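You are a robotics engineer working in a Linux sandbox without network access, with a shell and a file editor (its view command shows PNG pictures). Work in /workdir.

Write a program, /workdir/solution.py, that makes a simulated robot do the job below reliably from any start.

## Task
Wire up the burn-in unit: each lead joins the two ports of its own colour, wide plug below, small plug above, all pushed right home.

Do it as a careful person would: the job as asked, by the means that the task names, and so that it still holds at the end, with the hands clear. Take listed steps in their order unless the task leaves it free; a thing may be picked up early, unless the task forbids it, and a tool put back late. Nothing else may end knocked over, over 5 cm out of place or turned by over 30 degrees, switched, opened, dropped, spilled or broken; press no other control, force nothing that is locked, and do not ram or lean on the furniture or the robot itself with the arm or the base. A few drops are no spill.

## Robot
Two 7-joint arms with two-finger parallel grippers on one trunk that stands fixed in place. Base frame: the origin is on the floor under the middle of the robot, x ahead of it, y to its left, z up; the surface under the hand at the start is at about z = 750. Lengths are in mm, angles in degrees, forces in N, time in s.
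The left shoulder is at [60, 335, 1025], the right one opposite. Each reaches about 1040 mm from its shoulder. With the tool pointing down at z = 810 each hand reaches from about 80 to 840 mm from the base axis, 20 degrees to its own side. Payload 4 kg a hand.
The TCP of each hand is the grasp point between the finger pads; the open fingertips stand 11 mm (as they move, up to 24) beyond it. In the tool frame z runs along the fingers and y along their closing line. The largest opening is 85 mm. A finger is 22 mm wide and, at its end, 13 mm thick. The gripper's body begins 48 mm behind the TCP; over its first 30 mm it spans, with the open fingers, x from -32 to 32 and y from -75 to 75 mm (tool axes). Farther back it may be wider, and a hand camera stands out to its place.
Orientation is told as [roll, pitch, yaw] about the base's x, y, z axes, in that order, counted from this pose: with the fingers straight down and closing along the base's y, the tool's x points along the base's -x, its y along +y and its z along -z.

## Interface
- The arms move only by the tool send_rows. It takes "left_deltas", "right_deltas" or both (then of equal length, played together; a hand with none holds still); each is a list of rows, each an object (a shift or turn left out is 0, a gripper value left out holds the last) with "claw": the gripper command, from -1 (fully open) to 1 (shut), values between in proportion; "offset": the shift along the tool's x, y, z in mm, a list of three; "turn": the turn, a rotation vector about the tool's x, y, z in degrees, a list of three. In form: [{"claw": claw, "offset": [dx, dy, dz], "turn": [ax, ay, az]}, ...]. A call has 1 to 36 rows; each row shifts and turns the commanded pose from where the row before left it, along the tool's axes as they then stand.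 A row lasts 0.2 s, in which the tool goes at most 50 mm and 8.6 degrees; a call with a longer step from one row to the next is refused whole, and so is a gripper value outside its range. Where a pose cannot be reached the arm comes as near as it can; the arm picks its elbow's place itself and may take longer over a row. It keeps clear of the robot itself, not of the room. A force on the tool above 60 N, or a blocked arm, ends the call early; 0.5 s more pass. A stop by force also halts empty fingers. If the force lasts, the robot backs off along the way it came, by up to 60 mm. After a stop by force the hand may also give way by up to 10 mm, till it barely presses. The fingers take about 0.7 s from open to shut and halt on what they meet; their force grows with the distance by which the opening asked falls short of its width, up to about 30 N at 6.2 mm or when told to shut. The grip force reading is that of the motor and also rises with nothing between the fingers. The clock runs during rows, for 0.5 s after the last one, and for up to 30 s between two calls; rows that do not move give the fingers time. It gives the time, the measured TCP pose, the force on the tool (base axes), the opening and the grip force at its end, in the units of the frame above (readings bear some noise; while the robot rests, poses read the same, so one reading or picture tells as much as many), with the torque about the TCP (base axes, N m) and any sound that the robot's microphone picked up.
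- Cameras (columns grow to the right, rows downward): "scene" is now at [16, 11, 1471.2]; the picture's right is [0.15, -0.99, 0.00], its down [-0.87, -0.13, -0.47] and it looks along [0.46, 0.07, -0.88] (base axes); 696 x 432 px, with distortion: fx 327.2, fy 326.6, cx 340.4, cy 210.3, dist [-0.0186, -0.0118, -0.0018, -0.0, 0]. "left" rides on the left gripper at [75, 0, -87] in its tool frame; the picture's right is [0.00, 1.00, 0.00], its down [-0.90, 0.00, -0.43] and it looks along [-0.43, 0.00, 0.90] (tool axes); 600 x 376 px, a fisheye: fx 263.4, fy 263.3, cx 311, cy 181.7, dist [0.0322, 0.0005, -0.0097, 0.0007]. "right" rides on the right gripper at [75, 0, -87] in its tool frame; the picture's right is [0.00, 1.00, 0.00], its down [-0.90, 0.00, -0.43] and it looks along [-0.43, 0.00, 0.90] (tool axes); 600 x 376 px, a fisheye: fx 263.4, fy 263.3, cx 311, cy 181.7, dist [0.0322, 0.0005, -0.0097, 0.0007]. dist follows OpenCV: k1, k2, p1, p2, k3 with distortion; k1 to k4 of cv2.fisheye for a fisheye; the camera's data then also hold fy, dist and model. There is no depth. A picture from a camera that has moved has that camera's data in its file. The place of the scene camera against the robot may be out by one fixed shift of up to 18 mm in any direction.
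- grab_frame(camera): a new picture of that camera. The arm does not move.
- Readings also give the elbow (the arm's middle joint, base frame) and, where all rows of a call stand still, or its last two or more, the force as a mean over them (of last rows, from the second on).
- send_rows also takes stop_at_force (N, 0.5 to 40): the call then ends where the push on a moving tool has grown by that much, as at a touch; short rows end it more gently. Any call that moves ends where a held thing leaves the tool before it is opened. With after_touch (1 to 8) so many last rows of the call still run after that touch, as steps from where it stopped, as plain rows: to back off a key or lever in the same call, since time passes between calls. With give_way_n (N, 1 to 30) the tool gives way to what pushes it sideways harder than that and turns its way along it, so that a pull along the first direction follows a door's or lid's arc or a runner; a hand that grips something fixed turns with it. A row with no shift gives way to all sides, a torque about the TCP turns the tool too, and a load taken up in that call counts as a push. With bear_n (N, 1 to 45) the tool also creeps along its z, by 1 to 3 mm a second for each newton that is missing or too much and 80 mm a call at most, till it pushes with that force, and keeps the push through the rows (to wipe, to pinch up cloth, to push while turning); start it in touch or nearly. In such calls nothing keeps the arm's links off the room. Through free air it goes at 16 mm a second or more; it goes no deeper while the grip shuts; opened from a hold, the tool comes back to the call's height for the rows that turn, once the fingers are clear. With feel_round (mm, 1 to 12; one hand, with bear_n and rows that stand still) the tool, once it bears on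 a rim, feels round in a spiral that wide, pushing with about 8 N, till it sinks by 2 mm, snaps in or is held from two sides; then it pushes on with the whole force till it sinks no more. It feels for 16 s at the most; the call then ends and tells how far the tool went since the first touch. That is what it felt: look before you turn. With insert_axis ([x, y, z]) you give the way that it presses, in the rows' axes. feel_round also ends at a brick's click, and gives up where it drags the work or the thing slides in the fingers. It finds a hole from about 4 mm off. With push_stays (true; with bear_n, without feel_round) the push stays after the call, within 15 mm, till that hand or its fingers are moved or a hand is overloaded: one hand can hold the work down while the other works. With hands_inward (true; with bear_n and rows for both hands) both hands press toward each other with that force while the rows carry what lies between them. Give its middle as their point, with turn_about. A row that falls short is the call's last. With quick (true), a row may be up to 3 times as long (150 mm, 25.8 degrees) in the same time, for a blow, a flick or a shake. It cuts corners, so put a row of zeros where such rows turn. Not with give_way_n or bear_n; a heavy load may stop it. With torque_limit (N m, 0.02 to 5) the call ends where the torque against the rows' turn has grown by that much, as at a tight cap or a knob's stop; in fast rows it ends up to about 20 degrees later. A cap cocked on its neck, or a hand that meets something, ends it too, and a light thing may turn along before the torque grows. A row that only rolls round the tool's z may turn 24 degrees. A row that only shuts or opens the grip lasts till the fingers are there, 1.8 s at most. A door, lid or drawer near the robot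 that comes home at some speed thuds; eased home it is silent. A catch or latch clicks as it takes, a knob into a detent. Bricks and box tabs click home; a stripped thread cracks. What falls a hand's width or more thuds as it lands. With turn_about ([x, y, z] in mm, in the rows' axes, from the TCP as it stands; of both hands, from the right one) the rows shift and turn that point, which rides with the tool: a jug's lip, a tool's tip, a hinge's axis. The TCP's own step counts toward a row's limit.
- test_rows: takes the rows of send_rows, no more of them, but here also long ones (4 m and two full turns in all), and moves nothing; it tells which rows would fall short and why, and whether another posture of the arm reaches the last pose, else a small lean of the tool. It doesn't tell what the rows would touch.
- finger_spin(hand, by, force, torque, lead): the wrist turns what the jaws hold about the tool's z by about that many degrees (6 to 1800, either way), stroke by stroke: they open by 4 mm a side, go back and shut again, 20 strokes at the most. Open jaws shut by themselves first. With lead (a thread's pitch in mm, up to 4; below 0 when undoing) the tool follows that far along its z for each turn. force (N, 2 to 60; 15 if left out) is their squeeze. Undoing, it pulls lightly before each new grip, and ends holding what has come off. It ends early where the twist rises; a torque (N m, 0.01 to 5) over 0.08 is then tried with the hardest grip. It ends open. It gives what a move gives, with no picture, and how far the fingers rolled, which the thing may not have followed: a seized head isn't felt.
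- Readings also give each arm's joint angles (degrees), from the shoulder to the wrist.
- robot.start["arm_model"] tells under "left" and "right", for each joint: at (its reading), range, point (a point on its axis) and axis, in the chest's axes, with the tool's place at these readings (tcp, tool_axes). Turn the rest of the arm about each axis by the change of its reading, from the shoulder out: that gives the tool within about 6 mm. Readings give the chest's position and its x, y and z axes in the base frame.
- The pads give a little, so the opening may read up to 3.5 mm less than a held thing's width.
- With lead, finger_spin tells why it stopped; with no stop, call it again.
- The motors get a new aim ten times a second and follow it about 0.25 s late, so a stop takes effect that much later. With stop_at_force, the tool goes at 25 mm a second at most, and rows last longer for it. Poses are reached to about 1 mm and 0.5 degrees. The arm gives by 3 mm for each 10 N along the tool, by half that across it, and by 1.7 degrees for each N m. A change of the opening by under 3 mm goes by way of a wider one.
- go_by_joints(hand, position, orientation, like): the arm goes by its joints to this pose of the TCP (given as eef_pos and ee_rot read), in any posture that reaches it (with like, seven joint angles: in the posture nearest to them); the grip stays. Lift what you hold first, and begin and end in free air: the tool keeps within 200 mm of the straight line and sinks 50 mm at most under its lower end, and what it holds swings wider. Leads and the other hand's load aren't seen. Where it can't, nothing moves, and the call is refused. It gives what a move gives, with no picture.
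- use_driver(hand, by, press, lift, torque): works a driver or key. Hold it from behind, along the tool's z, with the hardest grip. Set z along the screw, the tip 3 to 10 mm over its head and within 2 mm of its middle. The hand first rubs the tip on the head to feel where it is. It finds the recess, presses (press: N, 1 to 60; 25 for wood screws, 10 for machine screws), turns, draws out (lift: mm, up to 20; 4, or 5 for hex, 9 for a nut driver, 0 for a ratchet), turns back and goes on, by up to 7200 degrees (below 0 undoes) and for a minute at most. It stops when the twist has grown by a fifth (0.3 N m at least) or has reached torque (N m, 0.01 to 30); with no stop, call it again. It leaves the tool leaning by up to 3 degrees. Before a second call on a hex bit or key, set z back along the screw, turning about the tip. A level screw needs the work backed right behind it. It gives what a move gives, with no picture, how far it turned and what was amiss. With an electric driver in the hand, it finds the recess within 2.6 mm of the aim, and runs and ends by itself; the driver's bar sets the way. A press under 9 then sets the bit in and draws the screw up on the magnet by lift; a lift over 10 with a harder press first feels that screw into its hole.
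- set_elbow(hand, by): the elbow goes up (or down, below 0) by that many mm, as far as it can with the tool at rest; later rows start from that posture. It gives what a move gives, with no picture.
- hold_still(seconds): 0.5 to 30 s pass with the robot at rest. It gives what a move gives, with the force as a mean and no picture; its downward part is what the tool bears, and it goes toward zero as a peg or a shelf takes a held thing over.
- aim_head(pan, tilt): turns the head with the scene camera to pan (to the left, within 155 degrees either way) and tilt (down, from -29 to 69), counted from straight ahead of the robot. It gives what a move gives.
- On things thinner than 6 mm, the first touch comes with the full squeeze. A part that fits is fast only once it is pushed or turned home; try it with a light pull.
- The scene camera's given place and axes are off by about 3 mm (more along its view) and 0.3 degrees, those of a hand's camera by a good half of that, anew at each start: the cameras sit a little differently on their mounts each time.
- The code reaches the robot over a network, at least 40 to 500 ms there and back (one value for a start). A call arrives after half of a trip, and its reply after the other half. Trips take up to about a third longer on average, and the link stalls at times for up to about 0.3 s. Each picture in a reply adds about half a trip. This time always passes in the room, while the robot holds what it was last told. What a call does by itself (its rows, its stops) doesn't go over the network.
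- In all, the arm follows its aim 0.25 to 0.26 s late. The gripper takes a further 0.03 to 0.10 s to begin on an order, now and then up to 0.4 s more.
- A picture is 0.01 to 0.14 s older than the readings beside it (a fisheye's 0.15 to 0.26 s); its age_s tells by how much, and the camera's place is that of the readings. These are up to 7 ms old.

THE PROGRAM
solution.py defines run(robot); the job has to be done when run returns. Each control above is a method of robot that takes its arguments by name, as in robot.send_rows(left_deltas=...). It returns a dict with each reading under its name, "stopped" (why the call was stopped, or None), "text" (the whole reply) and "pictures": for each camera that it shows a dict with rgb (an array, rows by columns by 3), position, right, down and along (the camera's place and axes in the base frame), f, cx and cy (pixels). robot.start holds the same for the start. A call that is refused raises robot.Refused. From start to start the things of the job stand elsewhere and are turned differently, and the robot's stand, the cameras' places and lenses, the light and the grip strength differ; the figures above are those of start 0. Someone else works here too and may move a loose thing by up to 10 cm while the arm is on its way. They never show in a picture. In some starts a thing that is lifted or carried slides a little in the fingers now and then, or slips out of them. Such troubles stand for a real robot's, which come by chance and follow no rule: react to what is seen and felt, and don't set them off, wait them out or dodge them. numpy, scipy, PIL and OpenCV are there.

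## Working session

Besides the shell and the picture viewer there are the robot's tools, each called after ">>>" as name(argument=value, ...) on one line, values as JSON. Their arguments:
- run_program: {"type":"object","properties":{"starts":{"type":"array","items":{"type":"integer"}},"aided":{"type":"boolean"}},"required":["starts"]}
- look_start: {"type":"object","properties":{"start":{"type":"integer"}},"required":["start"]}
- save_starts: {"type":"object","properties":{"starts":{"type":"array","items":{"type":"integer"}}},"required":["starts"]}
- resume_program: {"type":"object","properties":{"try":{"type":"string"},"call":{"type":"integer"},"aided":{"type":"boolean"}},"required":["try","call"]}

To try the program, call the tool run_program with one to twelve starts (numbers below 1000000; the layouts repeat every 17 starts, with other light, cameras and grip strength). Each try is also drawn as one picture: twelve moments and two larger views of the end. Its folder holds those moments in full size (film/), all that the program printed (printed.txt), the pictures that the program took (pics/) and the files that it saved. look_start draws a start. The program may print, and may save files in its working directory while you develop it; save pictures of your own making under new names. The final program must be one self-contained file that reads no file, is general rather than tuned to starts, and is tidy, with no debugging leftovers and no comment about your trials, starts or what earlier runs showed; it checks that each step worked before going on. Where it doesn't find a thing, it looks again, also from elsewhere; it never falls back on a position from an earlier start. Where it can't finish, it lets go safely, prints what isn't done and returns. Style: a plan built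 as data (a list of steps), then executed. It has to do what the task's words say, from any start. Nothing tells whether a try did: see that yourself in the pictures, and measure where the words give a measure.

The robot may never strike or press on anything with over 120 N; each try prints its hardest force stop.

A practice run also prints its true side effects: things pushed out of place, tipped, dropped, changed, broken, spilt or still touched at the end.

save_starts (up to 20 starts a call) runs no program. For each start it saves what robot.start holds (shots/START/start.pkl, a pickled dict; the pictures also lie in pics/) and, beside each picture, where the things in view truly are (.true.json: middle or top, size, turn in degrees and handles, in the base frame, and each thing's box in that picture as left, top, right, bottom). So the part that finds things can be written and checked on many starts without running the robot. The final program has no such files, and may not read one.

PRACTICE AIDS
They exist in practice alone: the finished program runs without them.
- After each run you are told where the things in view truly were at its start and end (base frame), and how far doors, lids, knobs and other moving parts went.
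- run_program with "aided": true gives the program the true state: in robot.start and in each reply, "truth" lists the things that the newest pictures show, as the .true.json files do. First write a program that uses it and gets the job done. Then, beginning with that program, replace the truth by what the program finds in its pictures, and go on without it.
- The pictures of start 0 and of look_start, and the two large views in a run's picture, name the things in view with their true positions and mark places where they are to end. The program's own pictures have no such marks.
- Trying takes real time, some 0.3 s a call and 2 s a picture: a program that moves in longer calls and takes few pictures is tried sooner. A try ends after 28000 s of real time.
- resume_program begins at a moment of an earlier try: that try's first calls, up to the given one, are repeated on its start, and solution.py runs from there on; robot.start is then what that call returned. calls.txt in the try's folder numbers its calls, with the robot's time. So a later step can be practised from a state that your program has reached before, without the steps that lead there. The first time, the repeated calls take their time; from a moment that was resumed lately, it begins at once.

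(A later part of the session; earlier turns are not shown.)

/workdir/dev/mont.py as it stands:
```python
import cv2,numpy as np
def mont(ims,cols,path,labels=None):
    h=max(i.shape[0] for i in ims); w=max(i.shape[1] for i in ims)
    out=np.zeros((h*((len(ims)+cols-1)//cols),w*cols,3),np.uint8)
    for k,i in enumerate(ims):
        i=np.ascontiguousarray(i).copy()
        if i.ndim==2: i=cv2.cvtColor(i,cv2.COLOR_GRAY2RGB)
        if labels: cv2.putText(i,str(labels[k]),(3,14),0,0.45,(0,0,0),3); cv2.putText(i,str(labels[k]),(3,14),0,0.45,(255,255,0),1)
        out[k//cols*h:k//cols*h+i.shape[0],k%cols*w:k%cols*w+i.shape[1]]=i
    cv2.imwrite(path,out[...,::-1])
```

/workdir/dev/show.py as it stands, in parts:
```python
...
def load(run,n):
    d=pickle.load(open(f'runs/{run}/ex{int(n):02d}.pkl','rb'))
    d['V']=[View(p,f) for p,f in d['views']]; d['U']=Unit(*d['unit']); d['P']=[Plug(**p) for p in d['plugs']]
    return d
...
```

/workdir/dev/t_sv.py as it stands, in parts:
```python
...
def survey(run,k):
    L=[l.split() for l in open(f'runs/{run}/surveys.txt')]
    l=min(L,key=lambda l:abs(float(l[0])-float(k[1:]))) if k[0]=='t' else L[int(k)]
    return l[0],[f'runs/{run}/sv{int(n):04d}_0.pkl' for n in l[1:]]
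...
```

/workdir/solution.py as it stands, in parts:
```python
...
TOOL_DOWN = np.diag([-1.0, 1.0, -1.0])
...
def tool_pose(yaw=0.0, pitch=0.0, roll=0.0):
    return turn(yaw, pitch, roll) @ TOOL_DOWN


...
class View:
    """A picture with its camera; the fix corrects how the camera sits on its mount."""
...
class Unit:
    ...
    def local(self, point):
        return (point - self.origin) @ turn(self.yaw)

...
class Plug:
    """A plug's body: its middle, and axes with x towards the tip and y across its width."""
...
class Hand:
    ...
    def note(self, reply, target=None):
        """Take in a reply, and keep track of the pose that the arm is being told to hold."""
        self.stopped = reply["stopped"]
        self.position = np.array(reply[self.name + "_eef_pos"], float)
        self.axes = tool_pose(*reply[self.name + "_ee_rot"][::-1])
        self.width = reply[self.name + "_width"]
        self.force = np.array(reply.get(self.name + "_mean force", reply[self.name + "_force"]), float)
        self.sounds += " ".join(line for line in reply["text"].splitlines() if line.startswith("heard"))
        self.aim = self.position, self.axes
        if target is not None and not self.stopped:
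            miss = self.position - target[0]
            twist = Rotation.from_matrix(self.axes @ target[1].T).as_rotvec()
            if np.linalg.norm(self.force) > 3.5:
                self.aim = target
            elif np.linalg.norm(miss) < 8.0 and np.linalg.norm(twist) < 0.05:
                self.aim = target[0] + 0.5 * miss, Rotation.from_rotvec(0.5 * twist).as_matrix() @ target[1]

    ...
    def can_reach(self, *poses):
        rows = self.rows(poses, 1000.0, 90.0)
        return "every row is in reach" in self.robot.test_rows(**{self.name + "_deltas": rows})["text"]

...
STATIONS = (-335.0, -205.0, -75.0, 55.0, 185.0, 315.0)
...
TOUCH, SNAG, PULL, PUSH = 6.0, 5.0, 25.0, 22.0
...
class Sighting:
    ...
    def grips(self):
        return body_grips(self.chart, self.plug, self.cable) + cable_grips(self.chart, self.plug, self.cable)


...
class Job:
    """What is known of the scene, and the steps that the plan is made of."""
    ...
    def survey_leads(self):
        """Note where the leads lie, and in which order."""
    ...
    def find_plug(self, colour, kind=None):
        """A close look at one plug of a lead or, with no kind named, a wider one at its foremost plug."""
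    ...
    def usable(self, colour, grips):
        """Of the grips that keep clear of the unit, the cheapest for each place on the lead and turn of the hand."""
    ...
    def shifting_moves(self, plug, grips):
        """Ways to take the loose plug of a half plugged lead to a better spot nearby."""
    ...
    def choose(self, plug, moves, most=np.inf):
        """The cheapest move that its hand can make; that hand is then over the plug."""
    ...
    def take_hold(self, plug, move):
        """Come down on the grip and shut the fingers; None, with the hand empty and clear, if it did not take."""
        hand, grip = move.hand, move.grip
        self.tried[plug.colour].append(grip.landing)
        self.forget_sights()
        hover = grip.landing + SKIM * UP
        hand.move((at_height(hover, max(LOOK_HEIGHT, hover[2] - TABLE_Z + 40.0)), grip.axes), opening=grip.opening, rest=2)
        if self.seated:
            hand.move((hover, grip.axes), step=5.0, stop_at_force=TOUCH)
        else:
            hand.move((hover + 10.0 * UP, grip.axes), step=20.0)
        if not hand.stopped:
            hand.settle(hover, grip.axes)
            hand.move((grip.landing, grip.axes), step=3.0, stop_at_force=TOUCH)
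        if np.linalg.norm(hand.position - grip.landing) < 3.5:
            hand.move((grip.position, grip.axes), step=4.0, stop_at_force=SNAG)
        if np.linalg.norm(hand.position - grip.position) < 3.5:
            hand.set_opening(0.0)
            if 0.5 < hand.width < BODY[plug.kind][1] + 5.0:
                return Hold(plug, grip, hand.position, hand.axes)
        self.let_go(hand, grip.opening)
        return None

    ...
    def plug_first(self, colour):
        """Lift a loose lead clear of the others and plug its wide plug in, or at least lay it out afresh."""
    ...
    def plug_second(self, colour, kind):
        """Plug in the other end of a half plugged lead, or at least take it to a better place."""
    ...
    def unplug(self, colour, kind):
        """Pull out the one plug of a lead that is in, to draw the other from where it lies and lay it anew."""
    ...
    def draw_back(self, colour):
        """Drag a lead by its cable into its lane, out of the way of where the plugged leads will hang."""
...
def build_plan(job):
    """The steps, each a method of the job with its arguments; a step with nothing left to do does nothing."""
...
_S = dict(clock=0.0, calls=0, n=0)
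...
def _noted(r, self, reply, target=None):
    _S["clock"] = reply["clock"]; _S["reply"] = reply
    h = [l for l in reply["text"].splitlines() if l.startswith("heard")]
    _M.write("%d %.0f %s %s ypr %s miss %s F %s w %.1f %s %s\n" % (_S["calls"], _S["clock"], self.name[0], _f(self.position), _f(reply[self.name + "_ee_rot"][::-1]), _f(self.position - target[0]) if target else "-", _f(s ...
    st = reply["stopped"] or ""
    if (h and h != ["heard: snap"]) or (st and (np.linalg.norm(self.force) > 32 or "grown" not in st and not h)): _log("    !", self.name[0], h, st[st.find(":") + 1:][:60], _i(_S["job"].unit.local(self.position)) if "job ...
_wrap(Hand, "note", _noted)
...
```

```bash
cd /workdir; cat dev/show.py | head -30; cat > dev/t_smoke.py <<'E'
import sys,glob,pickle,time,os; sys.path.insert(0,'.'); sys.path.insert(0,'dev')
import numpy as np
import solution as S
from solution import *
os.chdir('/tmp')
run='/workdir/runs/020_start52'
class FakeRobot:
    class Refused(Exception): pass
    def __init__(s):
        s.pos={'left':np.array([340.,490,1040]),'right':np.array([340.,-490,1040])}; s.ax={k:tool_pose(0) for k in s.pos}; s.w={k:85. for k in s.pos}; s.start=s.reply(); s.held=16.
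    def reply(s,text=''):
        r=dict(stopped=None,text=text,clock=0)
        for k in s.pos:
            r[k+'_eef_pos']=s.pos[k]; r[k+'_ee_rot']=Rotation.from_matrix(s.ax[k]@TOOL_DOWN).as_euler('xyz',degrees=True); r[k+'_width']=s.w[k]; r[k+'_force']=np.zeros(3)
        return r
    def send_rows(s,**k):
        for n in s.pos:
            for row in k.get(n+'_deltas',[]):
                s.pos[n]=s.pos[n]+s.ax[n]@np.array(row.get('offset',[0,0,0])); s.ax[n]=s.ax[n]@Rotation.from_rotvec(row.get('turn',[0,0,0]),degrees=True).as_matrix()
                if 'claw' in row: s.w[n]=max((1-row['claw'])*42.5,s.held)
        return s.reply('heard: snap' if k.get('stop_at_force')==PUSH else '')
    def test_rows(s,**k): return dict(text='every row is in reach')
    def go_by_joints(s,hand,position,orientation,like): s.pos[hand]=np.array(position); s.ax[hand]=tool_pose(orientation[2]); return s.reply()
S._M=open('/tmp/m.txt','w')
R=FakeRobot(); j=Job(R)
lines=[l.split() for l in open(run+'/surveys.txt')]
L=lines[2][1:]
V=[]
for f in L:
    p,fix,o,yaw=pickle.load(open(run+'/sv%04d_0.pkl'%int(f),'rb')); V.append(View(p,fix)); V[-1].file=f
d=pickle.load(open(run+'/ex09.pkl','rb'))
j.unit=Unit(*d['unit']); S._S['job']=j
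V.sort(key=lambda v:j.unit.local(v.centre)[1])
j.view_from=lambda st: V[STATIONS.index(st)]
t=time.time(); j.survey_leads(); print(j.row,time.time()-t)
views=[View(*v) for v in d['views']]
j.look=lambda hand,place,offsets: views
print(d['colour'],[ (p['kind'],p['centre']) for p in d['plugs']])
c=d['colour']
for fn in (lambda:j.plug_first(c),lambda:j.unplug(c,'wide'),lambda:j.draw_back('red')):
    t=time.time(); print(fn(),j.seated,time.time()-t)
pl=Plug(**{k:v for k,v in d['plugs'][0].items() if k!='ex'})
s=j.find_plug(c,pl.kind); g=j.usable(c,s.grips()); t=time.time()
print(len(g),len(j.shifting_moves(s.plug,g)),time.time()-t)
print(j.choose(s.plug,j.shifting_moves(s.plug,g)))
R.held=12.3; print(j.plug_second(c,pl.kind))
print(len(build_plan(j)))
print(open('/tmp/log.txt').read()[-1500:])
E
rm -f /tmp/log.txt; python3 dev/t_smoke.py 2>&1 | tail -40
```

```text
"""show.py RUN n n n ... : first close view of each examine, unit at the top, with the fitted plugs"""
import sys,pickle; sys.path.insert(0,'dev')
exec(''.join(open(f'dev/{f}.py').read() for f in ('p1_head','p2_cal','p3_plug','p3_cable','p4_grip')))
from mont import *
def load(run,n):
    d=pickle.load(open(f'runs/{run}/ex{int(n):02d}.pkl','rb'))
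    d['V']=[View(p,f) for p,f in d['views']]; d['U']=Unit(*d['unit']); d['P']=[Plug(**p) for p in d['plugs']]
    return d
if __name__=='__main__':
    ims=[];labs=[];run=None
    for a in sys.argv[1:]:
        if '_' in a: run=a; continue
        k=0
        if '.' in a: a,k=a.split('.'); k=int(k)
        d=load(run,a); v=d['V'][k]; im=v.rgb.copy()
        for p in d['P']: cv2.circle(im,tuple(v.project(p.point([16,0,0])).astype(int)),2,(255,0,255),-1)
        c=int(np.clip(v.project(d['point'])[0],160,440))
        ims.append(cv2.resize(im[:240,c-160:c+160][::-1,::-1],None,fx=1.25,fy=1.25,interpolation=cv2.INTER_CUBIC)); labs.append(f"{run[4:]} {a} {d['colour']}")
    mont(ims,min(3,len(ims)),'v/a.png',labs)
['green', 'blue', 'purple', 'yellow', 'orange', 'white', 'black', 'red'] 3.5587668418884277
green [('small', array([425.16531625,  46.47932878, 753.25      ]))]
False set() 0.6619863510131836
True {('green', 'wide')} 0.9708285331726074
None {('green', 'wide')} 0.11816000938415527
Traceback (most recent call last):
  File "/workdir/dev/t_smoke.py", line 43, in <module>
    s=j.find_plug(c,pl.kind); g=j.usable(c,s.grips()); t=time.time()
                                           ^^^^^^^
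AttributeError: 'NoneType' object has no attribute 'grips'
```

```bash
cd /workdir; python3 - <<'E'
p='dev/t_smoke.py'; s=open(p).read()
s=s.replace("c=d['colour']\n","c=d['colour']\nj.guesses=lambda colour,kind=None: iter([Plug(**{k:v for k,v in d['plugs'][0].items() if k!='ex'})])\n")
open(p,'w').write(s)
E
rm -f /tmp/log.txt; python3 dev/t_smoke.py 2>&1 | tail -40
```

```text
['green', 'blue', 'purple', 'yellow', 'orange', 'white', 'black', 'red'] 2.8107359409332275
green [('small', array([425.16531625,  46.47932878, 753.25      ]))]
True set() 2.2767555713653564
True {('green', 'wide')} 0.21394586563110352
None {('green', 'wide')} 2.5610969066619873
22 176 0.20136165618896484
Move(cost=np.float64(0.28980519631164586), hand=<solution.Hand object at 0x7fe4a293f250>, grip=Grip(landing=array([425.77527404,  42.62375681, 775.        ]), position=array([425.77527404,  42.62375681, 775.        ]), axes=array([[ 0.13897672, -0.99029565,  0.        ],
       [-0.99029565, -0.13897672,  0.        ],
       [ 0.        ,  0.        , -1.        ]]), opening=np.float64(19.3), behind=4.0, forward=97.98863801627937, cost=np.float64(0.0), for_plugging=True), route=[(array([425.77527404,  42.62375681, 815.        ]), array([[ 0.13897672, -0.99029565,  0.        ],
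       [-0.99029565, -0.13897672,  0.        ],
       [ 0.        ,  0.        , -1.        ]])), (array([450.8987609,  30.6707804, 815.       ]), array([[ 0.17646841, -0.9843063 ,  0.        ],
       [-0.9843063 , -0.17646841,  0.        ],
       [ 0.        ,  0.        , -1.        ]])), (array([450.8987609,  30.6707804, 788.5      ]), array([[ 0.17646841, -0.9843063 ,  0.        ],
       [-0.9843063 , -0.17646841,  0.        ],
       [ 0.        ,  0.        , -1.        ]]))], spot=array([450.19288726,  34.60800562, 750.        ]), plugs_in=False)
True
84
[0 0s] NOT FOUND green wide
[0 0s] ex2 gre s (-115,57,3) y98 p-0 r0 | r LIFT b-8 c0.0 >(-75,-195) h90 C1.7 ok w16.0
[0 0s]     UNPLUG green wide FAILED w16.0
[0 0s] ex3 gre s (-115,57,3) y98 p-0 r0 | l drag b138 c0.0 ok w16.0
[0 0s] ex5 gre s (-115,57,3) y98 p-0 r0 | r plug b4 c0.0 ok w12.3
[0 0s] order ['green', 'purple', 'orange', 'blue', 'yellow', 'black', 'white', 'red'] row ['green', 'blue', 'purple', 'yellow', 'orange', 'white', 'black', 'red']
```

>>> run_program(starts=[57,60,61,62,63,64,65,68,72,73,75,76])

```text
start 57: the program ran to its end; ended at 2187 s after 1111 calls; force stops 0; side effects: none; picture: runs/021_start57/film.png
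truly, at the start (base frame, mm): red test lead middle [323.0, 361.0, 752.0]; red wide plug middle [434.0, 342.0, 754.0], turned -110.0 degrees; red small plug middle [421.0, 305.0, 753.0], turned -110.0 degrees; black test lead middle [356.0, 277.0, 752.0]; black wide plug middle [472.0, 287.0, 754.0], turned -116.0 degrees; black small plug middle [454.0, 251.0, 753.0], turned -116.0 degrees; white test lead middle [346.0, 158.0, 752.0]; white wide plug middle [451.0, 202.0, 754.0], turned -77.0 degrees; white small plug middle [460.0, 163.0, 753.0], turned -77.0 degrees; orange test lead middle [375.0, 70.0, 752.0]; orange wide plug middle [481.0, 111.0, 754.0], turned -79.0 degrees; orange small plug middle [489.0, 72.0, 753.0], turned -79.0 degrees; yellow test lead middle [382.0, -9.0, 752.0]; yellow wide plug middle [488.0, 14.0, 754.0], turned -77.0 degrees; yellow small plug middle [497.0, -25.0, 753.0], turned -77.0 degrees; purple test lead middle [305.0, -42.0, 753.0]
truly, at the end (base frame, mm): red test lead middle [476.0, 278.0, 784.0]; red wide plug middle [532.0, 215.0, 782.0], turned -90.0 degrees; red small plug middle [588.0, 285.0, 841.0], turned -90.0 degrees; black test lead middle [479.0, 56.0, 788.0]; black wide plug middle [533.0, 145.0, 782.0], turned -90.0 degrees; black small plug middle [588.0, 76.0, 842.0], turned -90.0 degrees; white test lead middle [465.0, 195.0, 784.0]; white wide plug middle [532.0, 285.0, 782.0], turned -90.0 degrees; white small plug middle [588.0, 145.0, 842.0], turned -90.0 degrees; orange test lead middle [465.0, -80.0, 789.0]; orange wide plug middle [533.0, 5.0, 782.0], turned -90.0 degrees; orange small plug middle [588.0, -135.0, 842.0], turned 90.0 degrees; yellow test lead middle [505.0, 155.0, 780.0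]; yellow wide plug middle [532.0, 75.0, 782.0], turned -90.0 degrees; yellow small plug middle [588.0, 215.0, 842.0], turned -90.0 degrees; purple test lead middle [474.0, -157.0, 789.0]
Not done: these plugs are not right home: orange wide, orange small, green wide, green small, blue wide, blue small, purple wide, purple small, black wide

start 60: the program ran to its end; ended at 2526 s after 1192 calls; force stops 0; side effects: none; picture: runs/021_start60/film.png
truly, at the start (base frame, mm): red test lead middle [429.0, 264.0, 752.0]; red wide plug middle [539.0, 289.0, 754.0], turned -87.0 degrees; red small plug middle [541.0, 249.0, 753.0], turned -87.0 degrees; black test lead middle [431.0, 187.0, 752.0]; black wide plug middle [542.0, 211.0, 754.0], turned -88.0 degrees; black small plug middle [543.0, 171.0, 753.0], turned -88.0 degrees; white test lead middle [403.0, 121.0, 752.0]; white wide plug middle [513.0, 93.0, 754.0], turned -114.0 degrees; white small plug middle [497.0, 57.0, 753.0], turned -114.0 degrees; orange test lead middle [377.0, -76.0, 753.0]; orange wide plug middle [478.0, -25.0, 754.0], turned -72.0 degrees; orange small plug middle [488.0, -55.0, 754.0], turned -72.0 degrees; yellow test lead middle [437.0, -109.0, 753.0]; yellow wide plug middle [548.0, -93.0, 754.0], turned -91.0 degrees; yellow small plug middle [548.0, -133.0, 753.0], turned -91.0 degrees; purple test lead middle [445.0, -189.0, 752.0]
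truly, at the end (base frame, mm): red test lead middle [526.0, 185.0, 790.0]; red wide plug middle [582.0, 115.0, 782.0], turned -90.0 degrees; red small plug middle [638.0, 185.0, 842.0], turned -90.0 degrees; black test lead middle [534.0, -32.0, 800.0]; black wide plug middle [582.0, 45.0, 782.0], turned 90.0 degrees; black small plug middle [638.0, -24.0, 842.0], turned 90.0 degrees; white test lead middle [515.0, 95.0, 784.0]; white wide plug middle [582.0, 185.0, 782.0], turned -90.0 degrees; white small plug middle [638.0, 45.0, 842.0], turned -90.0 degrees; orange test lead middle [515.0, -164.0, 783.0]; orange wide plug middle [583.0, -95.0, 782.0], turned -90.0 degrees; orange small plug middle [638.0, -235.0, 842.0], turned -90.0 degrees; yellow test lead middle [534.0, 56.0, 786.0]; yellow wide plug middle [583.0, -24.0, 782.0], turned -90.0 degrees; yellow small plug middle [638.0, 115.0, 842.0], turned -90.0 degrees; purple test lead middle [525.0, -267.0, 787.0]
All leads are plugged in.

start 61: the program ran to its end; ended at 1940 s after 904 calls; force stops 0; side effects: none; picture: runs/021_start61/film.png
truly, at the start (base frame, mm): red test lead middle [320.0, 282.0, 752.0]; red wide plug middle [432.0, 296.0, 754.0], turned -93.0 degrees; red small plug middle [430.0, 256.0, 753.0], turned -93.0 degrees; black test lead middle [329.0, 210.0, 752.0]; black wide plug middle [443.0, 204.0, 754.0], turned -103.0 degrees; black small plug middle [434.0, 165.0, 753.0], turned -103.0 degrees; white test lead middle [267.0, 44.0, 752.0]; white wide plug middle [370.0, 91.0, 754.0], turned -76.0 degrees; white small plug middle [380.0, 52.0, 753.0], turned -76.0 degrees; orange test lead middle [339.0, 7.0, 752.0]; orange wide plug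 middle [440.0, 64.0, 754.0], turned -82.0 degrees; orange small plug middle [446.0, 24.0, 753.0], turned -82.0 degrees; yellow test lead middle [307.0, -105.0, 752.0]; yellow wide plug middle [420.0, -97.0, 754.0], turned -96.0 degrees; yellow small plug middle [416.0, -137.0, 753.0], turned -96.0 degrees; purple test lead middle [290.0, -213.0, 752.0]
truly, at the end (base frame, mm): red test lead middle [427.0, 185.0, 788.0]; red wide plug middle [483.0, 115.0, 782.0], turned -90.0 degrees; red small plug middle [538.0, 185.0, 842.0], turned -90.0 degrees; black test lead middle [415.0, -19.0, 784.0]; black wide plug middle [483.0, 45.0, 782.0], turned -90.0 degrees; black small plug middle [538.0, -25.0, 842.0], turned -90.0 degrees; white test lead middle [415.0, 94.0, 784.0]; white wide plug middle [483.0, 185.0, 782.0], turned -90.0 degrees; white small plug middle [538.0, 45.0, 842.0], turned -90.0 degrees; orange test lead middle [419.0, -198.0, 787.0]; orange wide plug middle [483.0, -95.0, 782.0], turned -90.0 degrees; orange small plug middle [538.0, -235.0, 842.0], turned -90.0 degrees; yellow test lead middle [434.0, 62.0, 784.0]; yellow wide plug middle [483.0, -25.0, 782.0], turned -90.0 degrees; yellow small plug middle [538.0, 115.0, 842.0], turned -90.0 degrees; purple test lead middle [426.0, -256.0, 788.0]
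All leads are plugged in.

start 62: the program ran to its end; ended at 2139 s after 1019 calls; force stops 0; side effects: none; picture: runs/021_start62/film.png
truly, at the start (base frame, mm): red test lead middle [318.0, 389.0, 752.0]; red wide plug middle [429.0, 409.0, 754.0], turned -90.0 degrees; red small plug middle [429.0, 369.0, 753.0], turned -90.0 degrees; black test lead middle [273.0, 246.0, 754.0]; black wide plug middle [363.0, 316.0, 754.0], turned -63.0 degrees; black small plug middle [382.0, 280.0, 754.0], turned -63.0 degrees; white test lead middle [336.0, 280.0, 752.0]; white wide plug middle [449.0, 294.0, 754.0], turned -92.0 degrees; white small plug middle [446.0, 254.0, 753.0], turned -93.0 degrees; orange test lead middle [305.0, 191.0, 752.0]; orange wide plug middle [415.0, 164.0, 754.0], turned -111.0 degrees; orange small plug middle [398.0, 128.0, 753.0], turned -116.0 degrees; yellow test lead middle [282.0, 79.0, 752.0]; yellow wide plug middle [395.0, 77.0, 754.0], turned -101.0 degrees; yellow small plug middle [388.0, 38.0, 753.0], turned -101.0 degrees; purple test lead middle [303.0, -84.0, 752.0]
truly, at the end (base frame, mm): red test lead middle [425.0, 333.0, 790.0]; red wide plug middle [483.0, 265.0, 782.0], turned -90.0 degrees; red small plug middle [538.0, 335.0, 842.0], turned -90.0 degrees; black test lead middle [417.0, 131.0, 783.0]; black wide plug middle [483.0, 195.0, 782.0], turned -90.0 degrees; black small plug middle [538.0, 125.0, 842.0], turned -90.0 degrees; white test lead middle [415.0, 245.0, 785.0]; white wide plug middle [483.0, 335.0, 782.0], turned -90.0 degrees; white small plug middle [538.0, 195.0, 842.0], turned -90.0 degrees; orange test lead middle [435.0, -26.0, 791.0]; orange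 wide plug middle [483.0, 55.0, 782.0], turned -90.0 degrees; orange small plug middle [538.0, -85.0, 842.0], turned -90.0 degrees; yellow test lead middle [444.0, 207.0, 781.0]; yellow wide plug middle [483.0, 125.0, 782.0], turned -90.0 degrees; yellow small plug middle [538.0, 265.0, 842.0], turned -90.0 degrees; purple test lead middle [414.0, -144.0, 783.0]
All leads are plugged in.

start 63: the program ran to its end; ended at 3787 s after 1770 calls; force stops 0; side effects: none; picture: runs/021_start63/film.png
truly, at the start (base frame, mm): red test lead middle [300.0, 234.0, 752.0]; red wide plug middle [410.0, 261.0, 754.0], turned -86.0 degrees; red small plug middle [413.0, 221.0, 753.0], turned -86.0 degrees; black test lead middle [379.0, 285.0, 753.0]; black wide plug middle [492.0, 278.0, 754.0], turned -106.0 degrees; black small plug middle [481.0, 240.0, 753.0], turned -106.0 degrees; white test lead middle [313.0, 132.0, 752.0]; white wide plug middle [415.0, 182.0, 754.0], turned -74.0 degrees; white small plug middle [426.0, 144.0, 753.0], turned -74.0 degrees; orange test lead middle [375.0, 53.0, 752.0]; orange wide plug middle [479.0, 98.0, 754.0], turned -77.0 degrees; orange small plug middle [488.0, 59.0, 753.0], turned -77.0 degrees; yellow test lead middle [366.0, -18.0, 752.0]; yellow wide plug middle [477.0, 3.0, 754.0], turned -89.0 degrees; yellow small plug middle [478.0, -37.0, 753.0], turned -89.0 degrees; purple test lead middle [377.0, -134.0, 752.0]
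truly, at the end (base frame, mm): red test lead middle [478.0, 286.0, 789.0]; red wide plug middle [533.0, 215.0, 782.0], turned -90.0 degrees; red small plug middle [588.0, 285.0, 842.0], turned -90.0 degrees; black test lead middle [463.0, 84.0, 785.0]; black wide plug middle [533.0, 145.0, 782.0], turned -90.0 degrees; black small plug middle [588.0, 75.0, 842.0], turned -90.0 degrees; white test lead middle [465.0, 194.0, 784.0]; white wide plug middle [533.0, 285.0, 782.0], turned -90.0 degrees; white small plug middle [588.0, 145.0, 842.0], turned -90.0 degrees; orange test lead middle [466.0, -83.0, 788.0]; orange wide plug middle [533.0, 5.0, 782.0], turned -90.0 degrees; orange small plug middle [588.0, -135.0, 842.0], turned 90.0 degrees; yellow test lead middle [487.0, 165.0, 783.0]; yellow wide plug middle [533.0, 75.0, 782.0], turned -90.0 degrees; yellow small plug middle [588.0, 215.0, 842.0], turned -90.0 degrees; purple test lead middle [466.0, -193.0, 782.0]
All leads are plugged in.

start 64: the program ran to its end; ended at 2648 s after 1099 calls; force stops 0; side effects: none; picture: runs/021_start64/film.png
truly, at the start (base frame, mm): red test lead middle [309.0, 301.0, 752.0]; red wide plug middle [396.0, 373.0, 754.0], turned -61.0 degrees; red small plug middle [416.0, 338.0, 753.0], turned -61.0 degrees; black test lead middle [285.0, 203.0, 752.0]; black wide plug middle [403.0, 215.0, 754.0], turned -96.0 degrees; black small plug middle [387.0, 166.0, 754.0], turned -89.0 degrees; white test lead middle [367.0, 178.0, 752.0]; white wide plug middle [477.0, 205.0, 754.0], turned -88.0 degrees; white small plug middle [480.0, 163.0, 753.0], turned -85.0 degrees; orange test lead middle [358.0, 65.0, 753.0]; orange wide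 plug middle [469.0, 88.0, 754.0], turned -84.0 degrees; orange small plug middle [470.0, 49.0, 753.0], turned -90.0 degrees; yellow test lead middle [356.0, 16.0, 753.0]; yellow wide plug middle [467.0, 25.0, 754.0], turned -103.0 degrees; yellow small plug middle [465.0, -25.0, 753.0], turned -95.0 degrees; purple test lead middle [301.0, -27.0, 753.0]
truly, at the end (base frame, mm): red test lead middle [474.0, 280.0, 788.0]; red wide plug middle [533.0, 215.0, 782.0], turned -90.0 degrees; red small plug middle [588.0, 285.0, 842.0], turned -90.0 degrees; black test lead middle [467.0, 78.0, 784.0]; black wide plug middle [532.0, 145.0, 782.0], turned -90.0 degrees; black small plug middle [588.0, 75.0, 842.0], turned -90.0 degrees; white test lead middle [465.0, 196.0, 785.0]; white wide plug middle [533.0, 285.0, 782.0], turned -90.0 degrees; white small plug middle [588.0, 145.0, 842.0], turned -90.0 degrees; orange test lead middle [501.0, -97.0, 812.0]; orange wide plug middle [533.0, 5.0, 782.0], turned -90.0 degrees; orange small plug middle [588.0, -135.0, 842.0], turned 90.0 degrees; yellow test lead middle [489.0, 148.0, 788.0]; yellow wide plug middle [533.0, 75.0, 782.0], turned 90.0 degrees; yellow small plug middle [588.0, 215.0, 842.0], turned 91.0 degrees; purple test lead middle [480.0, -155.0, 808.0]
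All leads are plugged in.

start 65: the program ran to its end; ended at 4201 s after 1725 calls; force stops 0; side effects: burn yellow lead is still touched; picture: runs/021_start65/film.png
truly, at the start (base frame, mm): red test lead middle [278.0, 171.0, 752.0]; red wide plug middle [387.0, 201.0, 754.0], turned -85.0 degrees; red small plug middle [391.0, 161.0, 753.0], turned -85.0 degrees; black test lead middle [202.0, -11.0, 750.0]; black wide plug middle [312.0, 18.0, 754.0], turned -85.0 degrees; black small plug middle [315.0, -22.0, 753.0], turned -85.0 degrees; white test lead middle [336.0, 34.0, 753.0]; white wide plug middle [449.0, 36.0, 754.0], turned -101.0 degrees; white small plug middle [441.0, -4.0, 753.0], turned -101.0 degrees; orange test lead middle [319.0, -81.0, 754.0]; orange wide plug middle [426.0, -44.0, 754.0], turned -88.0 degrees; orange small plug middle [432.0, -81.0, 753.0], turned -81.0 degrees; yellow test lead middle [328.0, -111.0, 753.0]; yellow wide plug middle [437.0, -142.0, 754.0], turned -112.0 degrees; yellow small plug middle [419.0, -177.0, 753.0], turned -116.0 degrees; purple test lead middle [293.0, -280.0, 752.0]
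truly, at the end (base frame, mm): red test lead middle [445.0, 60.0, 787.0]; red wide plug middle [483.0, 65.0, 782.0], turned -90.0 degrees; red small plug middle [538.0, 135.0, 842.0], turned 90.0 degrees; black test lead middle [415.0, -69.0, 784.0]; black wide plug middle [483.0, -5.0, 782.0], turned -90.0 degrees; black small plug middle [538.0, -75.0, 842.0], turned -90.0 degrees; white test lead middle [414.0, 46.0, 784.0]; white wide plug middle [483.0, 135.0, 782.0], turned -90.0 degrees; orange test lead middle [415.0, -236.0, 786.0]; orange wide plug middle [483.0, -145.0, 782.0], turned -90.0 degrees; orange small plug middle [538.0, -285.0, 842.0], turned -90.0 degrees; yellow test lead middle [458.0, -29.0, 779.0]; yellow wide plug middle [483.0, -75.0, 782.0], turned 90.0 degrees; yellow small plug middle [538.0, 65.0, 842.0], turned 90.0 degrees; purple test lead middle [427.0, -302.0, 789.0]; purple wide plug middle [483.0, -285.0, 782.0], turned -90.0 degrees
time limit; seated 16

start 68: the program ran to its end; ended at 4207 s after 1767 calls; force stops 1, the hardest at 60 N; side effects: burn green a is still touched; picture: runs/021_start68/film.png
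truly, at the start (base frame, mm): red test lead middle [240.0, 340.0, 752.0]; red wide plug middle [352.0, 356.0, 754.0], turned -92.0 degrees; red small plug middle [351.0, 316.0, 753.0], turned -92.0 degrees; black test lead middle [335.0, 345.0, 754.0]; black wide plug middle [447.0, 325.0, 754.0], turned -113.0 degrees; black small plug middle [431.0, 289.0, 753.0], turned -113.0 degrees; white test lead middle [331.0, 196.0, 752.0]; white wide plug middle [435.0, 229.0, 754.0], turned -75.0 degrees; white small plug middle [446.0, 190.0, 753.0], turned -75.0 degrees; orange test lead middle [284.0, 146.0, 752.0]; orange wide plug middle [395.0, 168.0, 754.0], turned -89.0 degrees; orange small plug middle [396.0, 128.0, 753.0], turned -89.0 degrees; yellow test lead middle [296.0, 58.0, 752.0]; yellow wide plug middle [404.0, 94.0, 754.0], turned -82.0 degrees; yellow small plug middle [410.0, 54.0, 753.0], turned -82.0 degrees; purple test lead middle [256.0, -46.0, 752.0]
truly, at the end (base frame, mm): red test lead middle [356.0, -31.0, 779.0]; red wide plug middle [279.0, 96.0, 754.0], turned -174.0 degrees; red small plug middle [457.0, -131.0, 757.0], turned -85.0 degrees; black test lead middle [416.0, 126.0, 786.0]; black wide plug middle [482.0, 195.0, 782.0], turned -90.0 degrees; black small plug middle [538.0, 125.0, 842.0], turned -90.0 degrees; white test lead middle [414.0, 249.0, 785.0]; white wide plug middle [482.0, 335.0, 782.0], turned -90.0 degrees; white small plug middle [538.0, 195.0, 842.0], turned -90.0 degrees; orange test lead middle [435.0, -30.0, 792.0]; orange wide plug middle [482.0, 55.0, 782.0], turned -90.0 degrees; orange small plug middle [538.0, -85.0, 842.0], turned -90.0 degrees; yellow test lead middle [432.0, 217.0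, 788.0]; yellow wide plug middle [482.0, 125.0, 782.0], turned -90.0 degrees; yellow small plug middle [536.0, 265.0, 842.0], turned -90.0 degrees; purple test lead middle [343.0, -27.0, 790.0]
time limit; seated 10

start 72: the program ran to its end; ended at 2110 s after 866 calls; force stops 0; side effects: none; picture: runs/021_start72/film.png
truly, at the start (base frame, mm): red test lead middle [455.0, 218.0, 752.0]; red wide plug middle [559.0, 263.0, 754.0], turned -77.0 degrees; red small plug middle [568.0, 224.0, 753.0], turned -77.0 degrees; black test lead middle [401.0, 92.0, 752.0]; black wide plug middle [497.0, 153.0, 754.0], turned -68.0 degrees; black small plug middle [512.0, 116.0, 753.0], turned -68.0 degrees; white test lead middle [479.0, 112.0, 755.0]; white wide plug middle [590.0, 99.0, 754.0], turned -107.0 degrees; white small plug middle [579.0, 60.0, 753.0], turned -107.0 degrees; orange test lead middle [436.0, -56.0, 753.0]; orange wide plug middle [535.0, 5.0, 754.0], turned -66.0 degrees; orange small plug middle [543.0, -31.0, 753.0], turned -69.0 degrees; yellow test lead middle [463.0, -111.0, 753.0]; yellow wide plug middle [575.0, -96.0, 754.0], turned -89.0 degrees; yellow small plug middle [575.0, -136.0, 753.0], turned -92.0 degrees; purple test lead middle [431.0, -221.0, 752.0]
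truly, at the end (base frame, mm): red test lead middle [576.0, 185.0, 791.0]; red wide plug middle [633.0, 115.0, 782.0], turned -90.0 degrees; red small plug middle [688.0, 185.0, 842.0], turned -90.0 degrees; black test lead middle [565.0, -21.0, 785.0]; black wide plug middle [633.0, 45.0, 782.0], turned -90.0 degrees; black small plug middle [688.0, -25.0, 842.0], turned -90.0 degrees; white test lead middle [564.0, 97.0, 785.0]; white wide plug middle [633.0, 185.0, 782.0], turned -90.0 degrees; white small plug middle [688.0, 45.0, 842.0], turned -90.0 degrees; orange test lead middle [565.0, -187.0, 785.0]; orange wide plug middle [633.0, -95.0, 782.0], turned -90.0 degrees; orange small plug middle [688.0, -235.0, 842.0], turned -90.0 degrees; yellow test lead middle [592.0, 64.0, 781.0]; yellow wide plug middle [633.0, -25.0, 782.0], turned -90.0 degrees; yellow small plug middle [688.0, 115.0, 842.0], turned -90.0 degrees; purple test lead middle [574.0, -262.0, 787.0]
All leads are plugged in.

start 73: the program ran to its end; ended at 1916 s after 913 calls; force stops 0; side effects: none; picture: runs/021_start73/film.png
truly, at the start (base frame, mm): red test lead middle [392.0, 367.0, 752.0]; red wide plug middle [505.0, 373.0, 754.0], turned -97.0 degrees; red small plug middle [500.0, 333.0, 753.0], turned -97.0 degrees; black test lead middle [334.0, 287.0, 752.0]; black wide plug middle [447.0, 281.0, 754.0], turned -103.0 degrees; black small plug middle [438.0, 242.0, 753.0], turned -103.0 degrees; white test lead middle [326.0, 170.0, 753.0]; white wide plug middle [423.0, 219.0, 754.0], turned 125.0 degrees; white small plug middle [436.0, 158.0, 755.0], turned 79.0 degrees; orange test lead middle [379.0, 125.0, 752.0]; orange wide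 plug middle [491.0, 144.0, 754.0], turned -90.0 degrees; orange small plug middle [489.0, 104.0, 753.0], turned -90.0 degrees; yellow test lead middle [367.0, -21.0, 754.0]; yellow wide plug middle [476.0, 9.0, 754.0], turned -90.0 degrees; yellow small plug middle [480.0, -33.0, 754.0], turned -83.0 degrees; purple test lead middle [397.0, -25.0, 753.0]
truly, at the end (base frame, mm): red test lead middle [472.0, 284.0, 797.0]; red wide plug middle [532.0, 215.0, 782.0], turned -90.0 degrees; red small plug middle [588.0, 285.0, 842.0], turned -90.0 degrees; black test lead middle [466.0, 79.0, 785.0]; black wide plug middle [532.0, 145.0, 782.0], turned -90.0 degrees; black small plug middle [588.0, 76.0, 842.0], turned -90.0 degrees; white test lead middle [476.0, 191.0, 789.0]; white wide plug middle [532.0, 285.0, 782.0], turned 90.0 degrees; white small plug middle [588.0, 145.0, 842.0], turned 90.0 degrees; orange test lead middle [467.0, -91.0, 784.0]; orange wide plug middle [533.0, 5.0, 782.0], turned -90.0 degrees; orange small plug middle [588.0, -135.0, 842.0], turned -90.0 degrees; yellow test lead middle [494.0, 158.0, 791.0]; yellow wide plug middle [532.0, 75.0, 782.0], turned 90.0 degrees; yellow small plug middle [588.0, 215.0, 842.0], turned 90.0 degrees; purple test lead middle [506.0, -140.0, 787.0]
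All leads are plugged in.

start 75: the program ran to its end; ended at 4205 s after 1773 calls; force stops 0; side effects: burn red a is still touched; picture: runs/021_start75/film.png
truly, at the start (base frame, mm): red test lead middle [259.0, 408.0, 752.0]; red wide plug middle [362.0, 362.0, 754.0], turned -124.0 degrees; red small plug middle [340.0, 329.0, 753.0], turned -124.0 degrees; black test lead middle [288.0, 206.0, 753.0]; black wide plug middle [381.0, 275.0, 754.0], turned -62.0 degrees; black small plug middle [394.0, 237.0, 753.0], turned -63.0 degrees; white test lead middle [247.0, 138.0, 752.0]; white wide plug middle [355.0, 158.0, 754.0], turned -94.0 degrees; white small plug middle [361.0, 119.0, 753.0], turned -91.0 degrees; orange test lead middle [337.0, 142.0, 754.0]; orange wide plug middle [448.0, 143.0, 754.0], turned -100.0 degrees; orange small plug middle [441.0, 103.0, 753.0], turned -100.0 degrees; yellow test lead middle [303.0, 43.0, 752.0]; yellow wide plug middle [410.0, 5.0, 754.0], turned -119.0 degrees; yellow small plug middle [391.0, -30.0, 753.0], turned -119.0 degrees; purple test lead middle [280.0, -146.0, 753.0]
truly, at the end (base frame, mm): red test lead middle [319.0, -21.0, 959.0]; red wide plug middle [332.0, -88.0, 1107.0], turned 93.0 degrees; red small plug middle [314.0, 14.0, 773.0], turned -131.0 degrees; black test lead middle [419.0, 78.0, 785.0]; black wide plug middle [482.0, 145.0, 782.0], turned -90.0 degrees; black small plug middle [538.0, 76.0, 842.0], turned -90.0 degrees; white test lead middle [416.0, 190.0, 784.0]; white wide plug middle [482.0, 285.0, 782.0], turned -90.0 degrees; white small plug middle [538.0, 145.0, 842.0], turned -90.0 degrees; orange test lead middle [439.0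, -51.0, 802.0]; orange wide plug middle [483.0, 5.0, 782.0], turned -90.0 degrees; orange small plug middle [538.0, -135.0, 842.0], turned -90.0 degrees; yellow test lead middle [437.0, 162.0, 781.0]; yellow wide plug middle [482.0, 75.0, 782.0], turned -90.0 degrees; yellow small plug middle [537.0, 215.0, 842.0], turned -89.0 degrees; purple test lead middle [447.0, -155.0, 797.0]
time limit; seated 14

start 76: the program ran to its end; ended at 2046 s after 942 calls; force stops 0; side effects: none; picture: runs/021_start76/film.png
truly, at the start (base frame, mm): red test lead middle [325.0, 275.0, 753.0]; red wide plug middle [427.0, 334.0, 754.0], turned -66.0 degrees; red small plug middle [431.0, 294.0, 753.0], turned -68.0 degrees; black test lead middle [294.0, 235.0, 753.0]; black wide plug middle [406.0, 236.0, 754.0], turned -96.0 degrees; black small plug middle [403.0, 198.0, 753.0], turned -99.0 degrees; white test lead middle [296.0, 57.0, 753.0]; white wide plug middle [382.0, 127.0, 754.0], turned -61.0 degrees; white small plug middle [404.0, 97.0, 753.0], turned -63.0 degrees; orange test lead middle [320.0, 19.0, 752.0]; orange wide plug middle [427.0, 49.0, 754.0], turned -80.0 degrees; orange small plug middle [434.0, 11.0, 753.0], turned -84.0 degrees; yellow test lead middle [307.0, -83.0, 752.0]; yellow wide plug middle [402.0, -34.0, 754.0], turned -60.0 degrees; yellow small plug middle [422.0, -68.0, 753.0], turned -60.0 degrees; purple test lead middle [264.0, -136.0, 752.0]
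truly, at the end (base frame, mm): red test lead middle [430.0, 236.0, 786.0]; red wide plug middle [483.0, 165.0, 782.0], turned -90.0 degrees; red small plug middle [538.0, 235.0, 842.0], turned -90.0 degrees; black test lead middle [416.0, 29.0, 785.0]; black wide plug middle [482.0, 95.0, 782.0], turned -90.0 degrees; black small plug middle [538.0, 25.0, 842.0], turned -90.0 degrees; white test lead middle [416.0, 152.0, 783.0]; white wide plug middle [482.0, 235.0, 782.0], turned -90.0 degrees; white small plug middle [538.0, 95.0, 842.0], turned -90.0 degrees; orange test lead middle [442.0, -130.0, 787.0]; orange wide plug middle [483.0, -45.0, 782.0], turned -90.0 degrees; orange small plug middle [538.0, -185.0, 842.0], turned -90.0 degrees; yellow test lead middle [431.0, 109.0, 788.0]; yellow wide plug middle [483.0, 25.0, 782.0], turned -90.0 degrees; yellow small plug middle [538.0, 165.0, 842.0], turned -90.0 degrees; purple test lead middle [428.0, -199.0, 792.0]
All leads are plugged in.
```

```bash
cd /workdir; cat > dev/lg.sh <<'E'
#!/bin/bash
grep -v "unit True\|order" /workdir/runs/$1/log.txt | sed 's/^\[[0-9]* \([0-9]*\)s\]/\1/; s/ p-\?0 r0//' | grep -v "drag b.* ok"
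E
dev/lg.sh 021_start57
```

```text
122     ! r []  the force on the tool changed by as much as was asked; the  (-95,-75,29) (0,0,1)
126 ex1 yel s (-47,-67,5) y13 p1 r0 | r drag b50 c0.0 FAIL w-1.0
401 ex9 gre w (14,-370,4) y38 | r lay b4 sl6 z4 c0.4 >(-90,30) h-110 C0.6 ok w15.9
477 ex10 gre s (-63,25,3) y98 | r plug b4 c0.0 ok w12.2
547 ex11 pur w (-182,-83,4) y-26 | r lay b9 z4 c1.2 >(-90,120) h-100 C1.3 ok w15.6
654 ex12 pur s (-93,135,3) y79 | r plug b4 c0.1 ok w12.3
850 ex15 ora w (-170,68,4) y-3 | l lay b4 c0.0 >(-75,165) h-90 C0.3 ok w16.0
944 ex16 ora s (-78,174,3) y85 | r plug b4 c0.0 ok w12.4
1024 ex17 blu w (-169,-194,4) y-1 | r lay b4 sl-12 c0.6 >(-210,-300) h60 C0.6 ok w16.3
1104 ex18 blu s (-218,-308,3) y-106 | r plug b4 c0.3 ok w12.5
1183 ex19 yel w (-112,-28,4) y8 | l lay b4 c0.4 >(-90,300) h-80 C0.4 ok w15.5
1275 ex20 yel s (-101,301,5) y116 p1 r3 | l plug b4 z3 c0.3 ok w12.3
1345 ex21 bla w (-144,247,4) y-26 | l lay b4 c0.0 >(-210,-120) h60 C0.0 ok w15.9
1446 ex22 bla s (-200,-125,3) y-129 | r plug b4 c0.3 ok w12.6
1516 ex23 whi w (-155,155,4) y-1 | l lay b4 c0.0 >(-195,-0) h60 C0.0 ok w16.0
1599 ex24 whi s (-204,-7,3) y-123 | l plug b4 c0.3 ok w12.3
1671 ex25 red w (-176,326,4) y-11 | l lay b4 c0.0 >(-195,-75) h60 C0.0 ok w16.3
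1781 ex26 red s (-181,-40,3) y-99 | l plug b4 c0.0 ok w12.6
1823 seats pur-w(0.0,-0.5) gre-w(-0.5,-4.8) ora-s(-1.8,0.2) pur-s(-0.2,-0.5)
1837     ! r []  the force on the tool changed by as much as was asked; the  (-18,-244,51) (0,-1,-1)
1842     PRESS AGAIN green wide 0.0
1845 seats pur-w(-0.2,-0.5) gre-w(-0.2,-5.0) ora-s(-1.2,0.2) pur-s(0.0,-0.5)
1864     PRESS AGAIN green wide 0.0
1867 seats pur-w(0.0,-0.5) gre-w(-0.5,-5.0) ora-s(0.0,0.2) pur-s(0.0,-0.5)
1870 seats ora-w(0.5,-0.2) blu-w(0.8,0.5) blu-s(0.5,1.0) gre-s(0.2,0.0)
1885 seats bla-w(0.0,-2.8) yel-w(0.0,0.2) whi-s(-1.2,0.2) bla-s(-0.2,0.2)
1903     PRESS AGAIN black wide 0.0
1906 seats bla-w(0.0,-3.0) yel-w(-0.2,0.0) whi-s(-0.8,0.0) bla-s(-0.5,0.8)
1924     PRESS AGAIN black wide 0.0
1928 seats bla-w(0.2,-3.2) yel-w(0.2,0.2) whi-s(-1.0,0.2) bla-s(-0.5,1.0)
1931 seats whi-w(0.2,0.5) red-w(0.2,0.2) red-s(0.2,0.5) yel-s(-1.5,0.0)
1944 seats pur-w(0.5,-0.5) gre-w(-0.2,-0.8) ora-s(0.0,0.5) pur-s(0.0,-0.5)
1947 seats ora-w(0.2,-0.8) blu-w(0.2,-0.2) blu-s(0.0,0.8) gre-s(0.0,-0.5)
1962 seats bla-w(0.0,-2.8) yel-w(0.0,0.0) whi-s(-2.0,0.5) bla-s(-0.8,0.5)
1978     PRESS AGAIN black wide 0.0
1982 seats bla-w(0.2,-3.2) yel-w(0.0,0.0) whi-s(-1.2,0.2) bla-s(-0.5,0.5)
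2000     PRESS AGAIN black wide 0.25
2003 seats bla-w(-0.2,-3.0) yel-w(0.0,0.0) whi-s(-1.2,0.2) bla-s(-0.8,0.5)
2007 seats whi-w(0.2,0.5) red-w(0.2,0.2) red-s(0.0,0.2) yel-s(-0.8,0.2)
2020 seats pur-w(0.2,-0.5) gre-w(-0.5,-2.8) ora-s(0.2,0.8) pur-s(0.0,-0.2)
2033     ! r []  the force on the tool changed by as much as was asked; the  (-19,-244,51) (-1,0,0)
2038     PRESS AGAIN green wide 0.0
2041 seats pur-w(0.2,-0.2) gre-w(0.0,-0.2) ora-s(-1.5,0.5) pur-s(0.0,-0.5)
2045 seats ora-w(0.8,-0.2) blu-w(0.8,0.5) blu-s(0.5,0.8) gre-s(0.2,-0.2)
2060 seats bla-w(0.2,-3.5) yel-w(0.0,0.2) whi-s(-1.2,0.0) bla-s(-0.5,0.5)
2076     PRESS AGAIN black wide 0.25
2080 seats bla-w(0.0,-3.5) yel-w(0.2,0.2) whi-s(-1.2,0.0) bla-s(-0.5,1.0)
2098     PRESS AGAIN black wide 0.0
2101 seats bla-w(-0.5,-3.2) yel-w(0.0,0.2) whi-s(-1.8,0.2) bla-s(-0.8,1.0)
2105 seats whi-w(0.5,0.0) red-w(0.5,0.0) red-s(0.0,0.0) yel-s(-1.0,0.2)
2118 seats pur-w(-0.2,-0.2) gre-w(-0.2,-0.5) ora-s(0.0,0.8) pur-s(0.2,-0.2)
2122 seats ora-w(0.8,-1.0) blu-w(0.8,-0.2) blu-s(0.2,0.2) gre-s(0.2,-0.8)
2137 seats bla-w(0.2,-2.8) yel-w(0.0,0.0) whi-s(-0.5,0.2) bla-s(0.0,0.5)
2154     PRESS AGAIN black wide 0.25
2157 seats bla-w(0.0,-2.5) yel-w(0.2,0.0) whi-s(-1.5,0.5) bla-s(-0.5,0.5)
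2171     ! l []  the force on the tool changed by as much as was asked; the  (-19,105,52) (-1,1,0)
2175     PRESS AGAIN black wide 0.0
2179 seats bla-w(0.2,-2.8) yel-w(0.2,0.2) whi-s(-1.0,0.2) bla-s(-0.2,1.0)
2182 seats whi-w(0.5,0.2) red-w(0.5,0.5) red-s(0.2,0.2) yel-s(-1.5,0.8)
```

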